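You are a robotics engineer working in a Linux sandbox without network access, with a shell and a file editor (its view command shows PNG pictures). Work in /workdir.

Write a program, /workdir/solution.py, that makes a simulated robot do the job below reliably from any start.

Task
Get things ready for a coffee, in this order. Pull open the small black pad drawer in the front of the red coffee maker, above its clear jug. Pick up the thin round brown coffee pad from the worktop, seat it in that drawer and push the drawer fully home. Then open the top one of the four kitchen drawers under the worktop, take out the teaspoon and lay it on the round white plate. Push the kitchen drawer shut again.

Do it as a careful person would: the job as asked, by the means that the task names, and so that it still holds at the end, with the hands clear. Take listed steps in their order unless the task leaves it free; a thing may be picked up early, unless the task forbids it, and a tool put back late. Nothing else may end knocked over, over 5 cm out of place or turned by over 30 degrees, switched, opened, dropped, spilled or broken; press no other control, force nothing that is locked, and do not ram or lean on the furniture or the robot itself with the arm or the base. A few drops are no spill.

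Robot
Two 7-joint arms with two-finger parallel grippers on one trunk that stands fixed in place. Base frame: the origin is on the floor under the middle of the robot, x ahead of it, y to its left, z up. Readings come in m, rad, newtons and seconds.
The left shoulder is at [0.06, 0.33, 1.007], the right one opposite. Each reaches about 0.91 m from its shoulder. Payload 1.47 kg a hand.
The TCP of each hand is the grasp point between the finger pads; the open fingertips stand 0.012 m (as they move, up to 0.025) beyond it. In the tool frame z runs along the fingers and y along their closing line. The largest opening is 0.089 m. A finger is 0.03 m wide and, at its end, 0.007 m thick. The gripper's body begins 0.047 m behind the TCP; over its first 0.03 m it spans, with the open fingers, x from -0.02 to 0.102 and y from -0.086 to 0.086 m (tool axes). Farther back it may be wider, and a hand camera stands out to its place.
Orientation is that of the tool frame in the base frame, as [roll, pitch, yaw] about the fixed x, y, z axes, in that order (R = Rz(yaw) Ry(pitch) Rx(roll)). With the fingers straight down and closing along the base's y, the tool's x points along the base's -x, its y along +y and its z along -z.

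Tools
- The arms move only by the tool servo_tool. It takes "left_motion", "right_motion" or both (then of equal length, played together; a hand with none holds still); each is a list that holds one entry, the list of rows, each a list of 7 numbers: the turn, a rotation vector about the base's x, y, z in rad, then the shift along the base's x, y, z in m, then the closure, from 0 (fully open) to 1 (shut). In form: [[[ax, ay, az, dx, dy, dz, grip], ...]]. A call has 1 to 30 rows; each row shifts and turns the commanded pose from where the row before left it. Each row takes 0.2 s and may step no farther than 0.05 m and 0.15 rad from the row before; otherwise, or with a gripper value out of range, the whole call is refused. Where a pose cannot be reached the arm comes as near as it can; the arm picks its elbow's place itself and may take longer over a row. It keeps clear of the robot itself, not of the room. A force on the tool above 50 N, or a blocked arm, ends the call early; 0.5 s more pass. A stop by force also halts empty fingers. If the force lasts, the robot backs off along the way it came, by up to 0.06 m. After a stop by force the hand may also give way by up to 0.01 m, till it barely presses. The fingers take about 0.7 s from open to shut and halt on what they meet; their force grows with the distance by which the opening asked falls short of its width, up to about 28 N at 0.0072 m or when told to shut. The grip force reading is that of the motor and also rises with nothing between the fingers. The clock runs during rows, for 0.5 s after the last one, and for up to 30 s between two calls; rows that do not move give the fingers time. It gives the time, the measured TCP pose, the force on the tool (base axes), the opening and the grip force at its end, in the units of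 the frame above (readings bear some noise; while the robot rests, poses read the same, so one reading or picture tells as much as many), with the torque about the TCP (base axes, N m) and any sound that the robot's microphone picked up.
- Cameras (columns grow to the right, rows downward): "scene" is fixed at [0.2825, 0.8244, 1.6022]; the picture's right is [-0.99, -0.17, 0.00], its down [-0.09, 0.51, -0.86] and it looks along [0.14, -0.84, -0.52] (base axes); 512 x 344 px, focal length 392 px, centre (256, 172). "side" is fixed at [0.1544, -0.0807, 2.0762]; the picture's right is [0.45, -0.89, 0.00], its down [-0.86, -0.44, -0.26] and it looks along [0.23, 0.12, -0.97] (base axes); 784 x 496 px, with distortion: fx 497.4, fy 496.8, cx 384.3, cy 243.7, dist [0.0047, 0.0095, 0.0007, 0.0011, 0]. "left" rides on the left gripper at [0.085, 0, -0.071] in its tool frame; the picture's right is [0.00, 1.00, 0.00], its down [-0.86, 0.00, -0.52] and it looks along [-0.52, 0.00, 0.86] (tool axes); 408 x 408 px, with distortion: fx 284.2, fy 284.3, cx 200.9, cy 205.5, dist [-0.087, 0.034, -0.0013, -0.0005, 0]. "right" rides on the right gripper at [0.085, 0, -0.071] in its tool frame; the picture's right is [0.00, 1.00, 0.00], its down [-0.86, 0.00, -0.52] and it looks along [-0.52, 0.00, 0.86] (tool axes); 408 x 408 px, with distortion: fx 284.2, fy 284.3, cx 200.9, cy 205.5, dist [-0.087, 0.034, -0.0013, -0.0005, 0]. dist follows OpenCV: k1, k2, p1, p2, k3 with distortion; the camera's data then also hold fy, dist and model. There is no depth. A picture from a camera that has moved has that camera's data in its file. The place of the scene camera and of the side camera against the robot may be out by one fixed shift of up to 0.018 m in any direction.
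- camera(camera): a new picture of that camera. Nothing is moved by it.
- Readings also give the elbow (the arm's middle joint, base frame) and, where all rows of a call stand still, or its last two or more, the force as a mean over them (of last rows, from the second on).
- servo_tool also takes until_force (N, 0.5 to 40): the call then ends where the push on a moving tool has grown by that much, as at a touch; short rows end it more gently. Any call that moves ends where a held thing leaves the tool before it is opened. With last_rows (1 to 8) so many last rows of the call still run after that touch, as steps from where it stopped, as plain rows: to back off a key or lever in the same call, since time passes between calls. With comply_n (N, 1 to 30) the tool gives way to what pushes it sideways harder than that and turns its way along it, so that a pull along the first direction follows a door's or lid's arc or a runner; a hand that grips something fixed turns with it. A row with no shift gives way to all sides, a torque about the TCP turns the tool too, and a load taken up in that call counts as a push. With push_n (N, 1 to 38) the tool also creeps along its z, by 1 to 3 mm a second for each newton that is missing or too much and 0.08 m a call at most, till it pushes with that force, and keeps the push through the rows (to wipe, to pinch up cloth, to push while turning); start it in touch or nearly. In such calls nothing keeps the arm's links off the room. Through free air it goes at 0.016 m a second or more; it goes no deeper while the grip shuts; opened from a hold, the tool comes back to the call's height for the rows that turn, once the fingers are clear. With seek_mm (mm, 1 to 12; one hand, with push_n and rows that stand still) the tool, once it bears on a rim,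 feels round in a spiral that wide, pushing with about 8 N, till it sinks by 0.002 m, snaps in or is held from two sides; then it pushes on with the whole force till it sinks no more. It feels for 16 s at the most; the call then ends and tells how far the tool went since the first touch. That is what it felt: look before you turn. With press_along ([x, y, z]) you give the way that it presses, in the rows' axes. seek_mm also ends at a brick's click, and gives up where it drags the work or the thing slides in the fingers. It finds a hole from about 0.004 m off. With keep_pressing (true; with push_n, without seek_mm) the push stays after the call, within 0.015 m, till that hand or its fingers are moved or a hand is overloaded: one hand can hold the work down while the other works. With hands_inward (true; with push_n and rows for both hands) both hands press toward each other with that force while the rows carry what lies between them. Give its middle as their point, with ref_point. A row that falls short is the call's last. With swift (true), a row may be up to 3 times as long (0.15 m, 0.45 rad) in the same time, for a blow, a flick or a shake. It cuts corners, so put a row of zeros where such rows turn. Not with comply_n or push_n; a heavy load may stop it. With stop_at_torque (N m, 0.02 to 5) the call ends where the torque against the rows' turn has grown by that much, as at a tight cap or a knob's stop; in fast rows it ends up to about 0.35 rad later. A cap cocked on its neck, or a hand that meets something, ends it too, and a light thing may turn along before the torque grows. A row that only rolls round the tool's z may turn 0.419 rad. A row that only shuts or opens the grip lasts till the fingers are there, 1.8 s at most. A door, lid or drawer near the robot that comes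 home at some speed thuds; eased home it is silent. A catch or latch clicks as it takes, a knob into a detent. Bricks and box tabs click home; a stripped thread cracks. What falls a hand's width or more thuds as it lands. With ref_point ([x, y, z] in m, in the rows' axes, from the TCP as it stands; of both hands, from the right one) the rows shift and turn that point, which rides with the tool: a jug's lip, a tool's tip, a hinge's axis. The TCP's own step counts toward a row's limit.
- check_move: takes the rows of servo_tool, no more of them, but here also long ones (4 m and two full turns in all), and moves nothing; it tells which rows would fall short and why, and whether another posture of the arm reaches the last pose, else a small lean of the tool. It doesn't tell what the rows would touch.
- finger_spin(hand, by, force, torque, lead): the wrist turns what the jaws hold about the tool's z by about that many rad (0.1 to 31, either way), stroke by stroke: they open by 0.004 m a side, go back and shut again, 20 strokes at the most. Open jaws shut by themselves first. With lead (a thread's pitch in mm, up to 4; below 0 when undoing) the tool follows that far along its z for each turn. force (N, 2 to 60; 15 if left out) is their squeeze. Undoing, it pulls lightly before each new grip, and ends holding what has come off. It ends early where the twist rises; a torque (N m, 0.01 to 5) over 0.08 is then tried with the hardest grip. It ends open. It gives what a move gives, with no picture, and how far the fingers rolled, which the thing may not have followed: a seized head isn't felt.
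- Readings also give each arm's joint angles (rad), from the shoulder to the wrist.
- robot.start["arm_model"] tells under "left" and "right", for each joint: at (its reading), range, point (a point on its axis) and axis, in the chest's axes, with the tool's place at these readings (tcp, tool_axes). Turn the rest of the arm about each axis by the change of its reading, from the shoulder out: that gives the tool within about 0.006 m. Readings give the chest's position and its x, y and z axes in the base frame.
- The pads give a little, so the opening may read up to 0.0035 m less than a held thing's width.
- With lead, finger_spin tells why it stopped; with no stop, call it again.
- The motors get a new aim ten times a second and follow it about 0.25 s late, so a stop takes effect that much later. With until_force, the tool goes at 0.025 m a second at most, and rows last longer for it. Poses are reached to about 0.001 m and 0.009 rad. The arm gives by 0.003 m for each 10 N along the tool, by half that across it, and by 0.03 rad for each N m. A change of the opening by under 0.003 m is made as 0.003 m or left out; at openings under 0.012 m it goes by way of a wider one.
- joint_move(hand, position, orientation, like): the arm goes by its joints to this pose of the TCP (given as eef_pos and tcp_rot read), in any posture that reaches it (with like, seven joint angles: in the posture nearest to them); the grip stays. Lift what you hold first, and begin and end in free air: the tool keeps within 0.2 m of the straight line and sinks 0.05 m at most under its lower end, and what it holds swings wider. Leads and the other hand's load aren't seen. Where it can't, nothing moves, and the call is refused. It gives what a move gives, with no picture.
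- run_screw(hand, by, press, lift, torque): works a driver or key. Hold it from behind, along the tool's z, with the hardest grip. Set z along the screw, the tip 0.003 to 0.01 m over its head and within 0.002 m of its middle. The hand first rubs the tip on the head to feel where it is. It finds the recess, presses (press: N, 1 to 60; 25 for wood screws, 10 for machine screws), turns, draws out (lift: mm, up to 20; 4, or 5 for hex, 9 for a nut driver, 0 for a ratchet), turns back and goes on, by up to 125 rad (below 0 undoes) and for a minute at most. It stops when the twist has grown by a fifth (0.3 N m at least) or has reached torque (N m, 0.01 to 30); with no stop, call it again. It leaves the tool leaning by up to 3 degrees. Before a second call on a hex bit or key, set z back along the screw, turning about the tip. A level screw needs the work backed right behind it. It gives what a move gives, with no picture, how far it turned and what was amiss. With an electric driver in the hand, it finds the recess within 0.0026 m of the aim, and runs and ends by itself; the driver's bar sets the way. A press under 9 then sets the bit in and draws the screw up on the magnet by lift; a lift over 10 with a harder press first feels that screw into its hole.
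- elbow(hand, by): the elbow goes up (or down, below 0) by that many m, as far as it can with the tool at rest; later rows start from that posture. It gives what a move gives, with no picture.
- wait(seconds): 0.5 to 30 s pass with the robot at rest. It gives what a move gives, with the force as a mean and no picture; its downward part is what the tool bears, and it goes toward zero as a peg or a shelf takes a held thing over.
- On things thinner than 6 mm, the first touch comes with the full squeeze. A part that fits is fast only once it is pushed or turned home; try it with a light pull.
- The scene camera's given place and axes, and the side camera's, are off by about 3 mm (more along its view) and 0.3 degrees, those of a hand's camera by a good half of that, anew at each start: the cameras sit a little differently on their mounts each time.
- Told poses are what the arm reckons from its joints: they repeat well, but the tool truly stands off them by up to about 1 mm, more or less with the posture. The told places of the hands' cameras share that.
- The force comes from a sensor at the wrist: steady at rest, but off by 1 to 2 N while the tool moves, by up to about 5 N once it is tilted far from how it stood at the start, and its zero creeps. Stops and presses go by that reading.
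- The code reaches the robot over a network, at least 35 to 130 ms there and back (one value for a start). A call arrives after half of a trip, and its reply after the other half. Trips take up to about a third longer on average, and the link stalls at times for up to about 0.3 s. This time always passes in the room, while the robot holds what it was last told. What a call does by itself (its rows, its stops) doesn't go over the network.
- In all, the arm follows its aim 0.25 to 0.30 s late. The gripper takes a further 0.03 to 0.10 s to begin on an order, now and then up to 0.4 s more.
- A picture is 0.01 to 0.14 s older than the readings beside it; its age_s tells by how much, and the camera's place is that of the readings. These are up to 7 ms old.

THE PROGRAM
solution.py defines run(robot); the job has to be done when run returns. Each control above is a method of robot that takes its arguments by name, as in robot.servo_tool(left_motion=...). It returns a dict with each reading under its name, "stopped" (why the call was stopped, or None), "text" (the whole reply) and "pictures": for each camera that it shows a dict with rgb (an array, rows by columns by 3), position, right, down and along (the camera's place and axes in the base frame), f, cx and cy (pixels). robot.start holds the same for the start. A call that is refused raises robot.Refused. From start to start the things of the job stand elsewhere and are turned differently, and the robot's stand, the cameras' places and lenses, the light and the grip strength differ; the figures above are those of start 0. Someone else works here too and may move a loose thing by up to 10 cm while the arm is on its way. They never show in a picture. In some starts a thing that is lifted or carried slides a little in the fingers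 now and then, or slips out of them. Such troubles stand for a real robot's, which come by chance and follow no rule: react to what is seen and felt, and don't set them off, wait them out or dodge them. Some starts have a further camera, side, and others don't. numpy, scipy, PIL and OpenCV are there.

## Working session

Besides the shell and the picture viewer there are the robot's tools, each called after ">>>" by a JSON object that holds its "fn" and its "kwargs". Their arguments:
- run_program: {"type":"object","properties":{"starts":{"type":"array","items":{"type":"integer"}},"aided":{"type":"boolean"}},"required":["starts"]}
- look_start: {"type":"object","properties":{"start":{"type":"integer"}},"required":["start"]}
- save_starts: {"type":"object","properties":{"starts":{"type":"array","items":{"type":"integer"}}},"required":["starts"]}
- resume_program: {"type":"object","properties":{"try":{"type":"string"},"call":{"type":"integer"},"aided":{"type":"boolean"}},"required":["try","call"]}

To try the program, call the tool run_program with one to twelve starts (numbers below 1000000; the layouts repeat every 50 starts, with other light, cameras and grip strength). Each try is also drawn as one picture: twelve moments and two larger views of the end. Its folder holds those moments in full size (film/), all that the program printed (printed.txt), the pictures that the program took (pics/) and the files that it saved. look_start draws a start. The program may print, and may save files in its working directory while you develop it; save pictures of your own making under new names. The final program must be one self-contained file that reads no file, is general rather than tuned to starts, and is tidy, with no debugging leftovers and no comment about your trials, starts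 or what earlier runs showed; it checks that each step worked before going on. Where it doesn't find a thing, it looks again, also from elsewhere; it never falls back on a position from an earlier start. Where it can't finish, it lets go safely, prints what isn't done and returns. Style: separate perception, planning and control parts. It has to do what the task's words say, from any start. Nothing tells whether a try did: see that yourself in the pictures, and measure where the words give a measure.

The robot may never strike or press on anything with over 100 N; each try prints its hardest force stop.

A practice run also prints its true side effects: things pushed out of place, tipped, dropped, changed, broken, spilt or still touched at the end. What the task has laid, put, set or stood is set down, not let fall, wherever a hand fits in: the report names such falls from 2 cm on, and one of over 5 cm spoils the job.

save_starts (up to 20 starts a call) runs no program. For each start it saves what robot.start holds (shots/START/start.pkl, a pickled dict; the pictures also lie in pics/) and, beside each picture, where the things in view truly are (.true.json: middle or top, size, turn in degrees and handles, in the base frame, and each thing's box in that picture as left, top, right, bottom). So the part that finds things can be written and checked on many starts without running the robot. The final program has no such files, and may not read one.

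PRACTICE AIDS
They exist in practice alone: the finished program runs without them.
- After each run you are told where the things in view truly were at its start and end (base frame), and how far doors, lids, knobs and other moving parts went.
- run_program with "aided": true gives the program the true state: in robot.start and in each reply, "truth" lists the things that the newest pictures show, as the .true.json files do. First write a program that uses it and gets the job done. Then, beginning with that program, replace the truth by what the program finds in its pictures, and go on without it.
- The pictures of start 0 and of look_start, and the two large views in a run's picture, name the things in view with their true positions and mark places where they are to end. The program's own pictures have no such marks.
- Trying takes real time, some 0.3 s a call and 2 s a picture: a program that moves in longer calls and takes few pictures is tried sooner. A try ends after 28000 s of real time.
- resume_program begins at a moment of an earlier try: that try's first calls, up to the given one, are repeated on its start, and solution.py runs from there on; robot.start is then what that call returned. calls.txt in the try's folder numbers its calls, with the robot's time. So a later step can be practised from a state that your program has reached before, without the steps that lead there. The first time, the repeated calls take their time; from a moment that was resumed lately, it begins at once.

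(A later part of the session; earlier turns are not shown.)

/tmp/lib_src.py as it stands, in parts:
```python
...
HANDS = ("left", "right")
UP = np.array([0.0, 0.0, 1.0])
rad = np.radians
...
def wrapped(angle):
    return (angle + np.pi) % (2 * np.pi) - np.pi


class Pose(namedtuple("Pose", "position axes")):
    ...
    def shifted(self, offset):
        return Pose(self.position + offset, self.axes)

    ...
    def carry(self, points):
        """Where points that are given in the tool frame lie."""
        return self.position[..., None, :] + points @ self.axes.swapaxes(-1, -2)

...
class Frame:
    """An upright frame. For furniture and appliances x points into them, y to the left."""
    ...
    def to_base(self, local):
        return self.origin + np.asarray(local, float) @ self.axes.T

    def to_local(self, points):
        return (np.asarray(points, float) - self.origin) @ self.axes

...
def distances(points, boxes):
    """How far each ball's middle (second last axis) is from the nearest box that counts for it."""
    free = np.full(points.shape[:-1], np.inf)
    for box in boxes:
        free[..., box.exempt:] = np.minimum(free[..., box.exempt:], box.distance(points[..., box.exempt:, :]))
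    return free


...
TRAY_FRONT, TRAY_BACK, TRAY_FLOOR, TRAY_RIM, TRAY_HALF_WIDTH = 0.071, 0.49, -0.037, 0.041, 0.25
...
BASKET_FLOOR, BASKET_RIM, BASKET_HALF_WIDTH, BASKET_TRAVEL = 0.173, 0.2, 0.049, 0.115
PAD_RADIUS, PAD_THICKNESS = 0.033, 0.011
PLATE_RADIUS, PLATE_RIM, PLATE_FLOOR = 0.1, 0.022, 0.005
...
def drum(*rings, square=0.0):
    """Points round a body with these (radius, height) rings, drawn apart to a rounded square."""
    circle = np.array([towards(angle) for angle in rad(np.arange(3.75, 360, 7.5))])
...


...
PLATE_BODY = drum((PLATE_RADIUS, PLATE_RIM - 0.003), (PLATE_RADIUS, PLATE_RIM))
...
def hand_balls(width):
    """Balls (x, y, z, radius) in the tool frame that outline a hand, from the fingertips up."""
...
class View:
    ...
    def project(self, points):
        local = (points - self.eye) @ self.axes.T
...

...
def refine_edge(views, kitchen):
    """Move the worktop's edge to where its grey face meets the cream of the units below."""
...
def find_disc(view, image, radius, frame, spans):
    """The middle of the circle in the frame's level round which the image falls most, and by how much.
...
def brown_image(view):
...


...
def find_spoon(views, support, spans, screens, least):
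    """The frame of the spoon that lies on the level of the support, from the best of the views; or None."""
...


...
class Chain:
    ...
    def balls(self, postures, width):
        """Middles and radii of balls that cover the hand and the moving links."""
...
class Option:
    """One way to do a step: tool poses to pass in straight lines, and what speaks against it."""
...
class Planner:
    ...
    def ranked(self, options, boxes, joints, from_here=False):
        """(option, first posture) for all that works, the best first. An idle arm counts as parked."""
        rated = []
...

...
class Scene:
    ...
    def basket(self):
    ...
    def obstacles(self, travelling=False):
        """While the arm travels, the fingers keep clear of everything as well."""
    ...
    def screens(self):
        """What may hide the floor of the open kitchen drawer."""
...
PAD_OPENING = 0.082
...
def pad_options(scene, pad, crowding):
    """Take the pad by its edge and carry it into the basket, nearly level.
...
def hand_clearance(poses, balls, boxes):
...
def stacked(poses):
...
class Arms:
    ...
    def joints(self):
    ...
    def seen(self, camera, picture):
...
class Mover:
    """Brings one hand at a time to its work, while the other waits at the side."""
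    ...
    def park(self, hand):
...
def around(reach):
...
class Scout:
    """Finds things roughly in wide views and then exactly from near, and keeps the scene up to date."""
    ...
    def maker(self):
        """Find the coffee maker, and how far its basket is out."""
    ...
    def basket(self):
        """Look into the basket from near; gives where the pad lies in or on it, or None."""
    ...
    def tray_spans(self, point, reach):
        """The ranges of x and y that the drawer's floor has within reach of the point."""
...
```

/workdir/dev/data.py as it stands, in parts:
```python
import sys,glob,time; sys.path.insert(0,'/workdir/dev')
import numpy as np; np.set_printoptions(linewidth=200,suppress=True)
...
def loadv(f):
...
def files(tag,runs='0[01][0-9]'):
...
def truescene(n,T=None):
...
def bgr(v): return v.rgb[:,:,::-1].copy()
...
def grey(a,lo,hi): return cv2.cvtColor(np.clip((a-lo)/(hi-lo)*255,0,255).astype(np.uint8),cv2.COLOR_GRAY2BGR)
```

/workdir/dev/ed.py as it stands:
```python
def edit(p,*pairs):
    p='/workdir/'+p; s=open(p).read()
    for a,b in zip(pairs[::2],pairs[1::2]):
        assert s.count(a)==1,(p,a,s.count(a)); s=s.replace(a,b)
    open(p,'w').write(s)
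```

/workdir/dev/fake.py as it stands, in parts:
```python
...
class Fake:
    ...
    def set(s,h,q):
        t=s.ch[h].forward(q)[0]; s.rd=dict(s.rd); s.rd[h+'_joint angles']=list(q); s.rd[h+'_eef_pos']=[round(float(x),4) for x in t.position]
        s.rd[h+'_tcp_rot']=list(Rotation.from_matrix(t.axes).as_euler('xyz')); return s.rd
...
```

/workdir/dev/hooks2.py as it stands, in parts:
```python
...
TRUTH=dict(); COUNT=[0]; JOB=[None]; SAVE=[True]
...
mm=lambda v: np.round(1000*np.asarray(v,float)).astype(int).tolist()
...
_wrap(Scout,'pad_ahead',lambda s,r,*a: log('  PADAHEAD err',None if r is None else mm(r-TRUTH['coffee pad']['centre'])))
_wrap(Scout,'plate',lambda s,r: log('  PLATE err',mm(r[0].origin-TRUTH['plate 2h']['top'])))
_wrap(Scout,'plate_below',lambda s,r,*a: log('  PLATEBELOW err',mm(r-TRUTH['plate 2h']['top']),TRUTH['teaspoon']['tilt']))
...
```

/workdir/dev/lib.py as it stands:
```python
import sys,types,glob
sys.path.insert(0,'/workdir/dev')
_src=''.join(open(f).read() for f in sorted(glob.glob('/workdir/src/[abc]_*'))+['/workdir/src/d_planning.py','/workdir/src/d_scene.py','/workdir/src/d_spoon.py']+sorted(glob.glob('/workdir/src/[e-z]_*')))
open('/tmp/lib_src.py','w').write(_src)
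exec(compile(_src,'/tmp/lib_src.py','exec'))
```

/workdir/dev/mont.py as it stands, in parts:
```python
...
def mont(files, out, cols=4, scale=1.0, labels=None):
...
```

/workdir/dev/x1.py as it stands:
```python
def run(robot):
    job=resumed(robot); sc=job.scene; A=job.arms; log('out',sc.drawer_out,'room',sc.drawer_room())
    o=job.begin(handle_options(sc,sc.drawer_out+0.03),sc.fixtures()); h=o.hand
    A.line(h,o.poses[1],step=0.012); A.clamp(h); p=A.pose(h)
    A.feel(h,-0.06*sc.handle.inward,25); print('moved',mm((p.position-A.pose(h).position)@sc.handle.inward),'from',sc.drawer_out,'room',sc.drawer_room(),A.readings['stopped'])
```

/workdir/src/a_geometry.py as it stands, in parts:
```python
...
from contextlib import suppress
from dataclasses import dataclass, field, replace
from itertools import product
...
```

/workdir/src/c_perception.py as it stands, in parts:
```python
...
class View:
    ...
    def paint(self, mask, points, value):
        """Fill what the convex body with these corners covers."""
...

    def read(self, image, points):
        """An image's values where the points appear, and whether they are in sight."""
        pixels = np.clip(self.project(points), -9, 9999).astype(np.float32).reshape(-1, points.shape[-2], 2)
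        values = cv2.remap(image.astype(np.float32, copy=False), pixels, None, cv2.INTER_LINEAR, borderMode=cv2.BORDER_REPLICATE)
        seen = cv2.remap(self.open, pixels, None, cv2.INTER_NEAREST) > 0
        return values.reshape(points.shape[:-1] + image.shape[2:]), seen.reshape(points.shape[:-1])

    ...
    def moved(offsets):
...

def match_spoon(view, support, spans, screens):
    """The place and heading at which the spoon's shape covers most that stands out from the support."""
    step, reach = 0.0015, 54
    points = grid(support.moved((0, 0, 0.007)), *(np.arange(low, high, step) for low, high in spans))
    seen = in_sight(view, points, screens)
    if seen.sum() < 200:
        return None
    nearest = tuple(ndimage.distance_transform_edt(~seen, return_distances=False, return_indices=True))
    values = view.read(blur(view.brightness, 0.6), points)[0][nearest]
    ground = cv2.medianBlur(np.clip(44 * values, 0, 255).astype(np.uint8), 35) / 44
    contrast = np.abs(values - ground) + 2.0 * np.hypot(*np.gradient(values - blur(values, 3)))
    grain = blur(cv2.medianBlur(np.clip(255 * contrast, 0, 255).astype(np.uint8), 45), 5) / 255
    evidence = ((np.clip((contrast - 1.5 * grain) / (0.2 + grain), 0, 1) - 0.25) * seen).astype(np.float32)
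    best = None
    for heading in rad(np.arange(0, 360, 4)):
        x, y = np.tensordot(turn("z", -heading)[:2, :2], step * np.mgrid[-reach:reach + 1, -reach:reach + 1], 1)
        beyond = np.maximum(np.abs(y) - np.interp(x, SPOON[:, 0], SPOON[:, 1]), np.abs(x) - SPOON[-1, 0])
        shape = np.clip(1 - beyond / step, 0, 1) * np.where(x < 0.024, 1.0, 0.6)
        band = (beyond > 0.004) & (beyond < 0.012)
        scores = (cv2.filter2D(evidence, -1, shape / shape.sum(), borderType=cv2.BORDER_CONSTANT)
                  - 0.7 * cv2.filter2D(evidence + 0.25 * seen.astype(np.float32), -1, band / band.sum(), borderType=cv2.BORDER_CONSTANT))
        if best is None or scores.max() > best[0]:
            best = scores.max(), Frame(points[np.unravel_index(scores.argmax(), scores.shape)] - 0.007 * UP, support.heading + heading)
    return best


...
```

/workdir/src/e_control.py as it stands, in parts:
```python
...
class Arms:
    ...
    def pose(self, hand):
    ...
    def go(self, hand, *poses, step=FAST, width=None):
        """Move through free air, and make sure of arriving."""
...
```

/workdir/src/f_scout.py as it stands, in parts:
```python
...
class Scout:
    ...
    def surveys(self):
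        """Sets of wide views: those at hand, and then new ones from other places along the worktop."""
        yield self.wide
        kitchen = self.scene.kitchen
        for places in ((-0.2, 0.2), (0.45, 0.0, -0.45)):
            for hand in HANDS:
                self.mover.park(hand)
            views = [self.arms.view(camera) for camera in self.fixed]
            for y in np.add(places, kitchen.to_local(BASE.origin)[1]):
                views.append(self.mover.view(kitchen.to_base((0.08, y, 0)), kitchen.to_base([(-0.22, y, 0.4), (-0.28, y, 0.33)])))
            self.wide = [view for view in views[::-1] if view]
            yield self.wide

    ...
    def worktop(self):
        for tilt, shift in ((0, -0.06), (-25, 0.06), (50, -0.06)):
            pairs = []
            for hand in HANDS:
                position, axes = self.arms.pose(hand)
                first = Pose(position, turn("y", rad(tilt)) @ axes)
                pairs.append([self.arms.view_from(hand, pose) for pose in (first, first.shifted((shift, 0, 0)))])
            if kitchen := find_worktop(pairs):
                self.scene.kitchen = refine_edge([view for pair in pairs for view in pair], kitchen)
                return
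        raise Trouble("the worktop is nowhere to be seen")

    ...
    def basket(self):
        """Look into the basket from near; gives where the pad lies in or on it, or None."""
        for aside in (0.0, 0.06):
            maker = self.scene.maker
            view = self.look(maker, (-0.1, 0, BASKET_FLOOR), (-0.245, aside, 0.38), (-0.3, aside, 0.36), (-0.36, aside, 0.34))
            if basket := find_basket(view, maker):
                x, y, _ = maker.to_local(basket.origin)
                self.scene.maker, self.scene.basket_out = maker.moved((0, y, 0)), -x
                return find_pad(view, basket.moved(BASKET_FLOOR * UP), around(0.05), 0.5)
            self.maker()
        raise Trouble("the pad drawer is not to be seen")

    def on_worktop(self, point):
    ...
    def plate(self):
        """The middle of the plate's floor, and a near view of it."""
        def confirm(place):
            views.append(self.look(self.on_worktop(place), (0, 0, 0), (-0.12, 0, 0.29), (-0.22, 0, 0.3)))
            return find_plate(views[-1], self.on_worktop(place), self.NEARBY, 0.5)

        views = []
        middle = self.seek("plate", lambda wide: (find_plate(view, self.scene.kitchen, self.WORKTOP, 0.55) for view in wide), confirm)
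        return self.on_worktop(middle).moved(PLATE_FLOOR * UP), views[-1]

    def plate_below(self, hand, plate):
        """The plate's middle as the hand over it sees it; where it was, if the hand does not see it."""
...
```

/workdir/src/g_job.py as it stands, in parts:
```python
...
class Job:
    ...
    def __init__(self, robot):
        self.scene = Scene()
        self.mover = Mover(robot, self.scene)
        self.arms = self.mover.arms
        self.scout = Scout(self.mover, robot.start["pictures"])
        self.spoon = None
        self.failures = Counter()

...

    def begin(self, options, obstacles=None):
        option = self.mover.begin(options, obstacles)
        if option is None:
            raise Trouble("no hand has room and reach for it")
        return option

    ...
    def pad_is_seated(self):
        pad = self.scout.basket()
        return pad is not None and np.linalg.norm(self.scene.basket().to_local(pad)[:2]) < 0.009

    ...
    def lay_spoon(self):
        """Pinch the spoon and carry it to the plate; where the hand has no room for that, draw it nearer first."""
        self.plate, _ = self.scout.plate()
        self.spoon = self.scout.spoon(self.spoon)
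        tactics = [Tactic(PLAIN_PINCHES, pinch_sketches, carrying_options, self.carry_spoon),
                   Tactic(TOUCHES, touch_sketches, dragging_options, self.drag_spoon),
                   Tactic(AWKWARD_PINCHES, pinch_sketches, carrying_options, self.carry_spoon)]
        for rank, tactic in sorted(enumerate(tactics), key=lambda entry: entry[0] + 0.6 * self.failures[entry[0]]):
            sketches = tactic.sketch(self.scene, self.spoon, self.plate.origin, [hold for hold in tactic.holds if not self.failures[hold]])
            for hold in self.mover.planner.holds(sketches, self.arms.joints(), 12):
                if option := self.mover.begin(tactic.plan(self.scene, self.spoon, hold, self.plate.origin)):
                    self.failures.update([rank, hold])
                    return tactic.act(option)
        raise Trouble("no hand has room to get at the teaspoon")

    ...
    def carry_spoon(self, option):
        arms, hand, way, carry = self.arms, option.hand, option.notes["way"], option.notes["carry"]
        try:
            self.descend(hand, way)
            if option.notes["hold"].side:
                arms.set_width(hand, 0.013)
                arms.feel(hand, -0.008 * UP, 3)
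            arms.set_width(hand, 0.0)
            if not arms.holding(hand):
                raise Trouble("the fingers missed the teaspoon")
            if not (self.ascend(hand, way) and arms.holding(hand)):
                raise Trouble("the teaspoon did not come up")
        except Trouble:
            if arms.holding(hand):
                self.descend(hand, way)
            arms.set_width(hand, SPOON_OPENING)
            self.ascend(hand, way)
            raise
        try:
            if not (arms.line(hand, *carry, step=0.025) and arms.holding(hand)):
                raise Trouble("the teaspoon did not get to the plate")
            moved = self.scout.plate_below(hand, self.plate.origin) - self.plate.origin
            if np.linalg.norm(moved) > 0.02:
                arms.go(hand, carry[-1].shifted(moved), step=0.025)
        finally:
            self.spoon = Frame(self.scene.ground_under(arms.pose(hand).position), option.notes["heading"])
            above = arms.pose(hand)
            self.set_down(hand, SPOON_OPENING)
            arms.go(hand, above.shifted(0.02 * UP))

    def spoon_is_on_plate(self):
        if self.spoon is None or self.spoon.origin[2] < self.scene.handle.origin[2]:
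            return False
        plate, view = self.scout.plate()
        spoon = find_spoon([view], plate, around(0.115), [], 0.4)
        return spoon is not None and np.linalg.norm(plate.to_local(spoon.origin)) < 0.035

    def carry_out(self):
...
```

View /workdir/view/a.png

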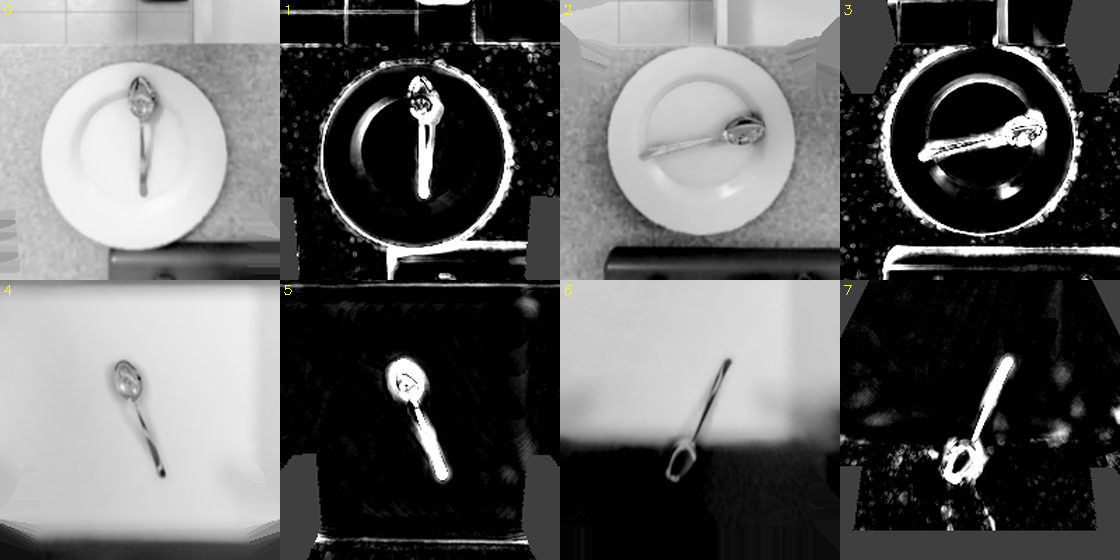

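```bash
cd /workdir; python3 - <<'E'
import sys; sys.path.insert(0,'/workdir/dev')
from ed import edit
edit('src/c_perception.py','''        shape = np.clip(1 - beyond / step, 0, 1) * np.where(x < 0.024, 1.0, 0.6)
        band = (beyond > 0.004) & (beyond < 0.012)
        scores = (cv2.filter2D(evidence, -1, shape / shape.sum(), borderType=cv2.BORDER_CONSTANT)
                  - 0.7 * cv2.filter2D(evidence + 0.25 * seen.astype(np.float32), -1, band / band.sum(), borderType=cv2.BORDER_CONSTANT))
''','''        inside = np.clip(1 - beyond / step, 0, 1)
        handle, bowl = (mean_under(evidence - 0.25 * seen, inside * part) for part in (x < 0.024, x >= 0.024))
        beside = mean_under(evidence, (beyond > 0.004) & (beyond < 0.012))
        onward = np.maximum(*(mean_under(evidence, (np.abs(y) < 0.004) & (np.abs(x - end) < 0.01)) for end in (-0.087, 0.087)))
        scores = 0.6 * handle + 0.4 * bowl - 0.7 * beside - ONW * onward - MINW * np.maximum(0, handle - bowl)
''','''    evidence = ((np.clip((contrast - 1.5 * grain) / (0.2 + grain), 0, 1) - 0.25) * seen).astype(np.float32)
''','''    evidence = np.clip((contrast - 1.5 * grain) / (0.2 + grain), 0, 1) * seen
''','step, reach = 0.0015, 54','step, reach = 0.0015, 65',
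'''def match_spoon(''','''ONW,MINW=0.3,0.0
def mean_under(image, weights):
    return cv2.filter2D(image.astype(np.float32), -1, weights / weights.sum(), borderType=cv2.BORDER_CONSTANT)


def match_spoon(''')
E
cat > dev/t.py <<'E'
from data import *
import lib
cases=[]
for f in files('plate','01[789]')+files('spoonnear','01[789]')+files('spoonindrawer','01[789]')+files('pad','01[789]'):
    if int(f.split('/')[-1][:2])>24: continue
    v=loadv(f); T=v.T; sc=truescene(v.n,T); has='teaspoon' in T
    S=Frame(np.array(T['teaspoon']['centre']),rad(T['teaspoon']['yaw'])) if has else None
    if f.endswith('_pad.pkl'): cases.append(('neg',f,v,Frame(np.array(T['coffee pad']['centre'])-0.005*UP,sc.kitchen.heading),around(0.15),[],None))
    elif f.endswith('_plate.pkl'):
        on=has and S.origin[2]>0.9
        cases.append(('plate' if on else 'neg',f,v,Frame(np.array(T['plate 2h']['top']),sc.kitchen.heading),around(0.15),[],S if on else None))
    elif has and S.origin[2]<0.9 and 'teaspoon' in v.saw:
        fl=sc.handle.moved(TRAY_FLOOR*UP); sco=Scout.__new__(Scout); sco.scene=sc
        if 'near' in f: P=Frame(np.append(S.origin[:2],fl.origin[2]),fl.heading); cases.append(('near',f,v,P,sco.tray_spans(P.origin,0.13),sc.screens(),S))
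        else: cases.append(('wide',f,v,fl,sco.tray_spans(fl.origin,1.0),sc.screens(),S))
for lib.ONW,lib.MINW in ((0,0),(0.3,0),(0.3,0.3)):
    R={}
    for kind,f,v,sup,spans,scr,S in cases:
        m=match_spoon(v,sup,spans,scr)
        if m is None: continue
        ok=S is None or (np.linalg.norm(S.to_local(m[1].origin)[:2])<0.015 and abs(wrapped(m[1].heading-S.heading))<0.2)
        R.setdefault(kind,[]).append((int(100*m[0]),'' if ok else '!%d'%v.n))
    print(lib.ONW,lib.MINW)
    for k,r in R.items(): print('  ',k,' '.join(f'{a}{b}' for a,b in sorted(r)))
E
cd dev; time python3 t.py
```

```text
Still running in the background as job /tmp/bash_jobs.1000/e6425d9a2eec (pid 5368).
```

```bash
cat /tmp/bash_jobs.1000/e6425d9a2eec/stdout /tmp/bash_jobs.1000/e6425d9a2eec/stderr
```

```text
0 0
   neg 9 9 9 12 13 13 19 19 19 21 21 21 21 22 22 23 23 25 26 26 26 27 28 28 28 29 30 31 31 31 31 32 33 34 34 34 34 34 34 34 34 34 35 35 36 36 36 36 37 38 38 38 38 39 39 39 40 40 40 40 40 41 41 42 42 42 42 43 44 44 44 46
   plate 40!27 40!28 41!28 42!28 43 46 51 52 55 55 56 56 56 58 58 62 62 63 64
   near 26 28 28!4 29!4 31!3 35 37 41 42 43 44 45 47 48 48 50 55 56 59 59 59 59 60 60 60 60 61 63 64 66
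   wide 9!1 9!24 10!3 10!3 11!16 16!14 17 20 21 21!3 23 23 27 31 31 32 33 33 36 40 43 45 46 47 47 50 50 53 59 59 59 60 60 60 60 61 62 63 63 63 64
0.3 0
   neg 9 9 9 12 12 13 16 19 19 19 19 20 21 21 21 22 22 22 23 23 25 25 26 27 27 27 28 29 29 29 30 30 30 30 31 31 31 31 31 31 31 32 32 32 32 32 32 32 33 33 33 33 33 33 33 33 34 34 34 34 34 34 35 35 36 36 36 37 37 38 39 40
   plate 36 37 37 39 40 45 49 51 52 54 55 55 55 55 58 59 62 63 63
   near 26 27!24 27!4 29!4 31 33 37 40 40 41 43 44 44 45 45 47 49 52 55 57 58 59 59 60 60 60 60 60 61 65
   wide 9!1 9!24 10!3 10!3 11!16 14!22 16!14 17 19!3 21 23 23 23!4 24!4 27 27 31 33 36 37!4 39 41 45 46 46 47 49 51 53 58 58 59 59 59 59 60 60 62 62 63 63
0.3 0.3
   neg 6 7 8 9 9 11 12 12 12 12 13 13 13 14 15 15 16 16 17 17 17 18 20 21 21 22 22 22 22 22 23 23 24 24 24 25 25 25 25 26 26 26 26 27 27 27 27 27 27 28 28 29 29 30 30 30 30 30 30 30 30 31 31 31 31 31 31 32 32 33 34 34
   plate 28!28 29 29!28 30 40 45 45 51 51 53 55 55 55 55 58 59 61 62 63
   near 23 24 24 24 25 31 33 33 34 36 37 38 38 40 44 45 49 50 54 55 57 58 58 59 59 59 60 60 61 65
   wide 4!1 4!24 6!3 7 8!14 9!16 11!1 12 14!22 16!18 18 18 18!3 20 21 23 27 27 28 33 34 34 36 39 44 46 47 51 53 55 57 57 58 59 59 60 60 62 62 62 62

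real	12m10.784s
user	10m42.209s
sys	0m4.996s
```

```bash
cd /workdir; python3 - <<'E'
import sys; sys.path.insert(0,'/workdir/dev')
from ed import edit
edit('src/c_perception.py','ONW,MINW=0.3,0.0\n','',
'scores = 0.6 * handle + 0.4 * bowl - 0.7 * beside - ONW * onward - MINW * np.maximum(0, handle - bowl)','scores = 0.3 * handle + 0.4 * bowl + 0.3 * np.minimum(handle, bowl) - 0.7 * beside - 0.3 * onward',
'''    def read(self, image, points):''','''    def within(self, points):
        """The same view, but with only that in sight which the convex body with these corners covers."""
        part, covered = copy(self), np.zeros_like(self.open)
        self.paint(covered, points, 1)
        part.open = self.open * covered
        return part

    def read(self, image, points):''')
edit('src/a_geometry.py','from dataclasses','from copy import copy\nfrom dataclasses')
E
grep -v "^   view" runs/019_start35/log.txt | sed -n '/seat the coffee pad/,/push the pad/p' | cut -c1-170 | head -50;  grep -v "^   view" runs/019_start23/log.txt | cut -c1-150 | sed -n '1,30p'
```

```text
STEP seat the coffee pad in its drawer 1 t 46.1
  PAD err [1, -2, -9] at [91, 104, 0]
     set_width r t 60.2 p [453, -295, 976] F [0.2, 0.2, 0.0] w 0.0816 
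  PLAN right pad 0.65
  PADAHEAD err [2, -6, -9]
     feel r t 64.8 p [455, -298, 930] F [0.3, 0.2, 1.4] w 0.0816 FELT
     set_width r t 67.7 p [454, -298, 935] F [0.1, 0.0, 0.1] w 0.0657 
     seat_pad r t 68.9 p [454, -296, 975] F [0.2, 0.2, -0.3] w 0.0657 
     seat_pad r t 73.1 p [436, -436, 1154] F [-0.1, 0.5, -0.4] w 0.0653 
     feel r t 76.4 p [436, -435, 1123] F [0.2, 0.3, -0.3] w 0.0653 
     set_width r t 77.4 p [436, -435, 1123] F [0.1, 0.1, 0.0] w 0.0728 
     set_width r t 78.4 p [436, -435, 1123] F [0.0, 0.2, 0.1] w 0.0636 
     set_width r t 82.9 p [403, -402, 1224] F [0.0, 0.1, 0.1] w 0.0888 
  MAKER err [0, 1, 0] 0.1 out 111 true 112 pad None truepad [-7, 0, 6] 0
CHECK False
STEP seat the coffee pad in its drawer 2 t 83.7
  NOPLAN view 24
  ! pad the coffee pad is nowhere to be seen
  MAKER err [0, 1, 0] 0.1 out 112 true 112 pad [-8, -3, 173] truepad [-7, 0, 6] 0
CHECK True
STEP push the pad drawer home 1 t 150.5
STEP pull open the pad drawer 1 t 0.0
  MAKER err [2, -1, -1] 0.4 out 0 true 0 pad None truepad [-143, 127, -168] 0
     set_width r t 25.7 p [777, -3, 1135] F [0.0, -1.0, 0.3] w 0.0619 
     slide r t 29.8 p [838, -1, 1100] F [0.2, -1.2, 0.1] w 0.0619 
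     set_width r t 31.6 p [838, -1, 1100] F [-1.3, 1.1, 0.3] w 0.04 
     clamp r t 32.6 p [838, -1, 1100] F [-1.1, 1.2, 0.3] w 0.04 
     slide r t 36.8 p [727, -1, 1100] F [2.4, 1.7, 0.3] w 0.04 
     set_width r t 38.0 p [726, -2, 1100] F [0.1, -1.3, 0.3] w 0.0623 
     set_width r t 41.3 p [713, -2, 1183] F [-0.4, -1.4, 0.2] w 0.0889 
  MAKER err [2, 2, -1] 0.4 out 111 true 112 pad None truepad [-31, 128, -168] 0
CHECK True
STEP seat the coffee pad in its drawer 1 t 42.1
  PAD err [2, 1, -5] at [155, 75, 0]
  NOPLAN begin 224
  MAKER err [2, 2, -1] 0.4 out 111 true 112 pad None truepad [-31, 128, -168] 0
CHECK False
STEP seat the coffee pad in its drawer 2 t 51.2
  PAD err [2, 1, -5] at [155, 75, 0]
  NOPLAN begin 224
  MAKER err [2, 2, -1] 0.4 out 111 true 112 pad None truepad [-31, 128, -168] 0
CHECK False
STEP seat the coffee pad in its drawer 3 t 62.6
  PAD err [2, 1, -5] at [155, 75, 0]
  NOPLAN begin 224
  MAKER err [2, 2, -1] 0.4 out 111 true 112 pad None truepad [-31, 128, -168] 0
CHECK False
STEP seat the coffee pad in its drawer 4 t 74.9
  PAD err [3, 1, -5] at [155, 75, 0]
  NOPLAN begin 224
  MAKER err [2, 3, -1] 0.4 out 111 true 112 pad None truepad [-31, 128, -168] 0
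```

```bash
cd /workdir; cat > dev/t.py <<'E'
from data import *
ims=[]
for f in files('basket','01[789]'):
    v=loadv(f); T=v.T; sc=truescene(v.n,T)
    if T['coffee pad']['centre'][2]<1: continue
    b=sc.basket(); im=brown_image(v); mid,fall=find_disc(v,im,PAD_RADIUS,b.moved((0,0,BASKET_FLOOR+PAD_THICKNESS/2)),around(0.05))
    tp=b.to_local(T['coffee pad']['centre'])-(0,0,BASKET_FLOOR)
    pts=b.moved(BASKET_FLOOR*UP).to_base(drum((0.01,0.011),(0.02,0.011)))
    print(f[14:],round(float(fall),2),(1000*b.to_local(mid)[:2]).round(),(1000*tp).round(),T['coffee pad']['tilt'],'cover',v.read(im,pts)[0].mean().round(2), 'bright',(np.median(v.read(v.brightness,pts)[0])-np.median(v.brightness)).round(2))
    if v.n in(35,0,21):
        u=v.project(b.to_base((0,0,BASKET_FLOOR))).astype(int); s=np.s_[max(u[1]-90,0):u[1]+90,u[0]-90:u[0]+90]
        ims+=[bgr(v)[s],grey(im,0,1)[s]]
mont(ims,'/workdir/view/a.png',4,1.4)
E
cd dev; python3 t.py
```

```text
017_start0/10_basket.pkl 0.85 [ 1. -2.] [0. 1. 6.] 0 cover 1.0 bright 0.09
017_start14/10_basket.pkl 0.88 [ 3. -5.] [ 0. -3.  6.] 0 cover 0.99 bright 0.07
018_start16/10_basket.pkl 0.87 [1. 1.] [0. 2. 6.] 0 cover 1.0 bright 0.15
018_start18/10_basket.pkl 0.84 [ 4. -1.] [1. 1. 6.] 0 cover 1.0 bright 0.1
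018_start19/10_basket.pkl 0.71 [-1. -5.] [-1. -2.  6.] 0 cover 0.99 bright 0.07
018_start20/10_basket.pkl 0.88 [3. 3.] [1. 3. 6.] 0 cover 1.0 bright 0.09
018_start21/10_basket.pkl 0.8 [-2. -1.] [-1.  1.  6.] 0 cover 1.0 bright 0.09
018_start22/10_basket.pkl 0.79 [-4. -1.] [-3.  1.  6.] 0 cover 0.97 bright 0.07
018_start24/10_basket.pkl 0.82 [-4.  3.] [-3.  3.  6.] 0 cover 1.0 bright 0.12
018_start5/10_basket.pkl 0.82 [3. 1.] [-0.  2.  6.] 0 cover 0.98 bright 0.1
018_start8/10_basket.pkl 0.87 [-2. -1.] [-2.  1.  6.] 0 cover 1.0 bright 0.15
019_start1/10_basket.pkl 0.73 [-2. -4.] [-3. -3.  6.] 0 cover 1.0 bright -0.07
019_start25/10_basket.pkl 0.88 [ 1. -1.] [1. 1. 6.] 0 cover 0.98 bright 0.11
019_start26/10_basket.pkl 0.93 [1. 1.] [1. 3. 6.] 0 cover 1.0 bright 0.09
019_start27/10_basket.pkl 0.84 [1. 3.] [-0.  3.  6.] 0 cover 1.0 bright 0.16
019_start28/10_basket.pkl 0.89 [1. 3.] [1. 1. 6.] 0 cover 0.99 bright 0.06
019_start29/10_basket.pkl 0.9 [1. 4.] [0. 3. 6.] 0 cover 1.0 bright 0.15
019_start3/10_basket.pkl 0.88 [ 1. -2.] [-0. -1.  6.] 0 cover 1.0 bright 0.18
019_start32/10_basket.pkl 0.93 [ 1. -1.] [2. 1. 6.] 0 cover 1.0 bright 0.07
019_start35/10_basket.pkl 0.37 [ 3. -5.] [-7.  0.  6.] 0 cover 1.0 bright -0.56
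019_start35/25_basket.pkl 0.61 [-5. -1.] [-7.  0.  6.] 0 cover 1.0 bright -0.0
019_start4/10_basket.pkl 0.81 [-1. -2.] [-1. -0.  6.] 0 cover 1.0 bright -0.09
```

View /workdir/view/a.png

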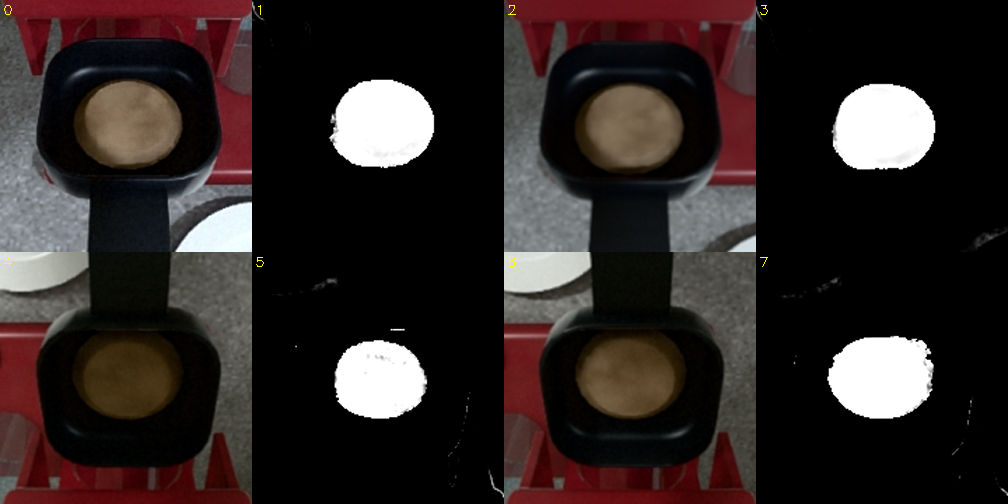

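```bash
cd /workdir; grep -il "slip\|left the\|leaves" runs/*/*.txt | head; grep -ih "slip\|left the\|leaves" runs/*/*.txt | cut -c1-250 | head -5; cat > dev/t.py <<'E'
from data import *
from fake import Fake
import lib
n=23; v=loadv(files('pad','019')[0].replace('start1/','start23/')); sc=truescene(n,v.T); F=Fake(n,lib.__dict__)
M=Mover(F,sc); J={h:np.array(v.rd[h+'_joint angles']) for h in HANDS}
pad=np.array(v.T['coffee pad']['centre'])-0.005*UP
print(sc.basket().to_local(pad),sc.basket_out,J)
for d in ((0,0,0),(0.002,0.002,-0.001),(0.004,0,0),(0,0.004,0)):
  sc=truescene(n,v.T); sc.maker=sc.maker.moved(d); sc.basket_out-=0.001
  for idle in ({},{h:J[h] for h in HANDS if h!=v.cam}):
    M.planner.parked=idle
    r=M.planner.ranked(pad_options(sc,pad,lambda h:0),sc.obstacles(),J); print(d,list(idle),len(r),[(o.hand,round(o.penalty,2)) for o,_ in r[:4]])
E
cd dev; python3 t.py
```

```text
runs/006_start35/printed.txt
runs/009_start0/log.txt
runs/015_start22/log.txt
runs/015_start22/printed.txt
pull right t 43.8 p [0.3737, -0.1004, 0.8732] F [4.8, -3.7, 0.3] w 0.0179 q [ 0.6  -0.13  0.04  2.48 -0.03  0.79 -0.13] stop stopped in row 3 (right hand): the held thing left the tool; the commanded pose is now the measured one
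lift right t 209.8 p [0.4043, 0.0649, 0.8151] F [-0.6, 0.6, -1.1] w 0.0 q [ 0.92  0.5   0.06  1.82 -0.38  1.04 -0.82] stop stopped in row 3 (right hand): the held thing left the tool; the commanded pose is now the measured one []
lift left t 372.7 p [0.3183, 0.0036, 0.8287] F [-0.1, 0.2, -0.5] w 0.0 q [ 0.76  0.05  0.14  2.42 -0.01  0.67 -1.17] stop stopped in row 10 (left hand): the held thing left the tool; the commanded pose is now the measured one []
lost 0.0 stopped in row 10 (left hand): the held thing left the tool; the commanded pose is now the measured one
[-0.031  0.128  0.   ] 0.1115 {'left': array([ 0.504, -0.799, -0.663,  1.428, -0.63 ,  2.288, -2.363]), 'right': array([ 0.763,  0.595, -0.012,  1.323, -1.072,  0.712,  1.426])}
(0, 0, 0) [] 0 []
(0, 0, 0) ['left'] 0 []
(0.002, 0.002, -0.001) [] 0 []
(0.002, 0.002, -0.001) ['left'] 0 []
(0.004, 0, 0) [] 0 []
(0.004, 0, 0) ['left'] 0 []
(0, 0.004, 0) [] 0 []
(0, 0.004, 0) ['left'] 0 []
```

```bash
cd /workdir; cat > dev/t.py <<'E'
from data import *
from fake import Fake
import lib
n=23; v=loadv(files('pad','019')[0].replace('start1/','start23/')); sc=truescene(n,v.T); F=Fake(n,lib.__dict__)
M=Mover(F,sc); J={h:np.array(v.rd[h+'_joint angles']) for h in HANDS}
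pad=np.array(v.T['coffee pad']['centre'])-0.005*UP; print(pad,sc.maker.origin,sc.kitchen.to_local(pad))
for h in HANDS: M.park(h)
J=M.arms.joints()
O=pad_options(sc,pad,lambda h:0); boxes=sc.obstacles(); balls=hand_balls(PAD_OPENING)
for o in O:
    if o.hand!='left': continue
    fr=[hand_clearance(stacked(o.poses),balls,[b]) for b in boxes]; fr=np.array(fr); k=np.unravel_index(fr.argmin(),fr.shape)
    o.notes=dict(free=fr.min(),where=k)
good=[o for o in O if o.notes and o.notes['free']>0.002]; print(len(good),'of',len(O)//2)
from collections import Counter
print(Counter(tuple(map(int,o.notes['where'])) for o in O if o.notes and o.notes['free']<=0.002))
for k in range(1,8):
    print(k,[len(M.planner.ranked([Option(h,o.poses[:k],o.width) for o in good],bx,J)) for h in HANDS for bx in ([],boxes)])
E
cd dev; python3 t.py
```

```text
[0.782 0.127 0.91 ] [ 0.9245 -0.001   0.91  ] [ 0.152 -0.066  0.   ]
50 of 112
Counter({(1, 1): 27, (13, 1): 10, (12, 1): 7, (0, 1): 6, (12, 0): 4, (13, 0): 4, (13, 3): 3, (5, 1): 1})
1 [299, 314, 16, 18]
2 [264, 256, 20, 19]
3 [302, 292, 16, 16]
4 [297, 295, 0, 0]
5 [236, 197, 0, 0]
6 [41, 45, 0, 0]
7 [38, 37, 0, 0]
```

```bash
cd /workdir; cat >> dev/t.py <<'E'
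for k in (0,3):
  for h in HANDS:
    R=M.planner.ranked([Option(h,o.poses[k:k+1],o.width,0,dict(o=o)) for o in good],[],J); C=Counter()
    for o,q in R:
        m,r=M.planner.chains[h].balls(q,PAD_OPENING); fr=np.array([distances(m,[b])-r for b in boxes]); b,i=np.unravel_index(fr.argmin(),fr.shape)
        C[(int(b),int(i)-len(r)) if fr.min()<0.002 else 'ok']+=1
    print(k,h,C)
for i,b in enumerate(boxes): print(i,np.round(b.low,3),np.round(b.high,3),b.exempt)
E
cd dev; python3 t.py | tail -26
```

```text
6 [41, 45, 0, 0]
7 [38, 37, 0, 0]
0 left Counter({'ok': 237})
0 right Counter({'ok': 16})
3 left Counter({'ok': 293})
3 right Counter()
0 [ 0.   -3.   -0.04] [1 3 0] 4
1 [ 0 -3  0] [1.    3.    0.035] 10
2 [ 0.25 -3.    0.53] [1 3 2] 0
3 [-0.074 -0.2    0.   ] [0.135 0.084 0.03 ] 4
4 [-0.057 -0.075  0.161] [0.135 0.075 0.25 ] 4
5 [-0.095 -0.05   0.03 ] [0.06  0.05  0.137] 4
6 [ 0.   -0.19  0.03] [0.135 0.075 0.2  ] 4
7 [ 0.19 -3.    0.  ] [ 1.    -0.494  0.26 ] 0
8 [0.19  0.106 0.   ] [1.   3.   0.26] 0
9 [-0.01 -3.   -1.  ] [ 1.    -0.297  0.072] 0
10 [-0.01   0.297 -1.   ] [1.    3.    0.072] 0
11 [-0.01  -0.297 -1.   ] [ 1.     0.297 -0.112] 0
12 [-0.049 -0.049  0.168] [0.049 0.049 0.2  ] 10
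13 [-0.09  -0.02   0.179] [0.    0.02  0.191] 10
14 [-0.006 -0.08  -0.006] [0.041 0.08  0.006] 0
15 [ 0.041 -0.297 -0.072] [0.059 0.297 0.072] 0
16 [ 0.059 -0.297 -0.072] [0.071 0.297 0.041] 0
17 [ 0.059 -0.297 -0.072] [ 0.49  -0.25   0.041] 0
18 [ 0.059  0.25  -0.072] [0.49  0.297 0.041] 0
19 [ 0.059 -0.297 -0.072] [ 0.49   0.297 -0.037] 10
```

```bash
cd /workdir; python3 - <<'E'
import sys; sys.path.insert(0,'/workdir/dev')
from ed import edit
edit('src/e_control.py','''    def begin(self, options''','''    def park_both(self):
        for hand in HANDS:
            self.park(hand)

    def begin(self, options''')
edit('src/f_scout.py','''            for hand in HANDS:
                self.mover.park(hand)
''','''            self.mover.park_both()
''','''                self.scene.kitchen = refine_edge([view for pair in pairs for view in pair], kitchen)
                return
''','''                self.scene.kitchen = refine_edge([view for pair in pairs for view in pair], kitchen)
                return self.mover.park_both()
''','around(0.05), 0.5)','around(0.05), 0.25)',
'''        """The middle of the plate's floor, and a near view of it."""''','''        """The middle of the plate's floor, and the spoon's frame if that lies on the plate."""''',
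'''        return self.on_worktop(middle).moved(PLATE_FLOOR * UP), views[-1]
''','''        plate = self.on_worktop(middle).moved(PLATE_FLOOR * UP)
        inside = views[-1].within(plate.to_base(PLATE_BODY * (0.95, 0.95, 1)))
        return plate.origin, find_spoon([inside], plate, around(0.15), [], 0.25)
''')
edit('src/g_job.py','[:2]) < 0.009','[:2]) < 0.012',
'''        self.plate, _ = self.scout.plate()
        self.spoon = self.scout.spoon(self.spoon)
''','''        self.plate, on_plate = self.scout.plate()
        self.spoon = on_plate or self.scout.spoon(self.spoon)
''','self.spoon, self.plate.origin, [hold','self.spoon, self.plate, [hold','hold, self.plate.origin)','hold, self.plate)',
'''            moved = self.scout.plate_below(hand, self.plate.origin) - self.plate.origin
            if np.linalg.norm(moved) > 0.02:
                arms.go(hand, carry[-1].shifted(moved), step=0.025)
''','''            for _ in range(2):
                moved = self.scout.plate_below(hand, self.plate) - self.plate
                if np.linalg.norm(moved) < 0.03:
                    break
                self.plate = self.plate + moved
                arms.go(hand, arms.pose(hand).shifted(moved), step=0.025)
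''','''        plate, view = self.scout.plate()
        spoon = find_spoon([view], plate, around(0.115), [], 0.4)
        return spoon is not None and np.linalg.norm(plate.to_local(spoon.origin)) < 0.035
''','''        plate, spoon = self.scout.plate()
        return spoon is not None and np.linalg.norm(spoon.origin - plate) < 0.045
''','        self.spoon = None\n','        self.spoon = self.plate = None\n')
edit('dev/hooks2.py',"mm(r[0].origin-TRUTH['plate 2h']['top'])))","mm(r[0]-TRUTH['plate 2h']['top']),r[1] and mm(r[1].origin-r[0])))")
E
dev/build.sh dev/hooks2.py dev/resume.py dev/x1.py
```

```text
(no output)
```

>>> {"fn": "resume_program", "kwargs": {"try": "019_start35", "call": 170, "aided": true}}

```text
start 35: the program ran to its end; ended at 227 s after 11 calls; force stops 0; side effects: east u2 drawer4 is still touched; picture: runs/021_start35/film.png
truly, at the start (base frame, m): coffee maker pad drawer middle [0.505, -0.504, 1.09], slid to -0.0 (shut 0.0, open 0.115); coffee pad middle [0.451, -0.291, 0.915], turned -68.0 degrees; top cooker side unit drawer middle [0.614, -0.341, 0.778], slid to 0.0 (shut 0.0, open 0.475); plate 2h top [0.292, -0.435, 0.915], turned 30.0 degrees; plate middle [0.292, -0.435, 0.921], turned 30.0 degrees; coffee jug middle [0.498, -0.497, 0.992], turned -135.0 degrees; coffee maker switch middle [0.379, -0.577, 0.943], turned to -10.0 degrees (shut -10.0, open 10.0); coffee maker middle [0.493, -0.574, 1.035], turned -135.0 degrees; coffee maker tank middle [0.458, -0.652, 1.01], turned -135.0 degrees
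truly, at the end (base frame, m): coffee maker pad drawer middle [0.505, -0.505, 1.09], slid to 0.0 (shut 0.0, open 0.115); coffee pad middle [0.508, -0.509, 1.089], turned -40.0 degrees; top cooker side unit drawer middle [0.514, -0.241, 0.778], slid to 0.1403 (shut 0.0, open 0.475); teaspoon middle [0.536, -0.07, 0.767], turned 96.0 degrees; plate 2h top [0.292, -0.435, 0.915], turned 30.0 degrees; coffee pad dish middle [0.566, -0.212, 0.922], turned -135.0 degrees; plate middle [0.292, -0.435, 0.921], turned 30.0 degrees; second cooker side unit drawer middle [0.614, -0.341, 0.635], slid to 0.0 (shut 0.0, open 0.475)
truly, parts that move: coffee maker pad drawer slides from 0 (shut) to 115 (open) mm: -0 at the start, -0 to 112.3 on the way, 0 at the end; top cooker side unit drawer slides from 0 (shut) to 475 (open) mm: 0 at the start, 0 to 140.3 on the way, 140.3 at the end; coffee maker switch turns from -10 (shut) to 10 (open) degrees: -10 at the start, -10 to -10 on the way, -10 at the end; coffee maker socket switch turns from -10 (shut) to 10 (open) degrees: 10 at the start, 10 to 10 on the way, 10 at the end; toaster browning dial turns from 0 (shut) to 250 (open) degrees: 100 at the start, 100 to 100 on the way, 100 at the end; toaster cancel button slides from 0 (shut) to 2 (open) mm: -0 at the start, -0 to -0 on the way, -0 at the end; toaster lever slides from 0 (shut) to 76 (open) mm: -0 at the start, -0 to -0 on the way, -0 at the end; second cooker side unit drawer slides from 0 (shut) to 475 (open) mm: 0 at the start, 0 to 0 on the way, 0 at the end
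moved 16 from 0.1281 room 0.126 stopped in row 19 (right hand): the force on the tool changed by as much as was asked; the commanded pose now lies on the row's line, as far along as the tool got
```

```bash
cd /workdir; ls runs/021_start35 runs/021_start35/film; python3 - <<'E'
import sys,glob; sys.path.insert(0,'dev')
import cv2
im=cv2.imread('runs/021_start35/film.png'); print(im.shape)
E
```

```text
runs/021_start35:
01_resumed.pkl
02_resumed.pkl
03_resumed.pkl
calls.txt
film
film.png
log.txt
pics
printed.txt
solution.py

runs/021_start35/film:
00_0s.png
01_23s.png
02_40s.png
03_51s.png
04_73s.png
05_89s.png
06_107s.png
07_129s.png
08_155s.png
09_174s.png
10_206s.png
11_227s.png
(1000, 1280, 3)
```

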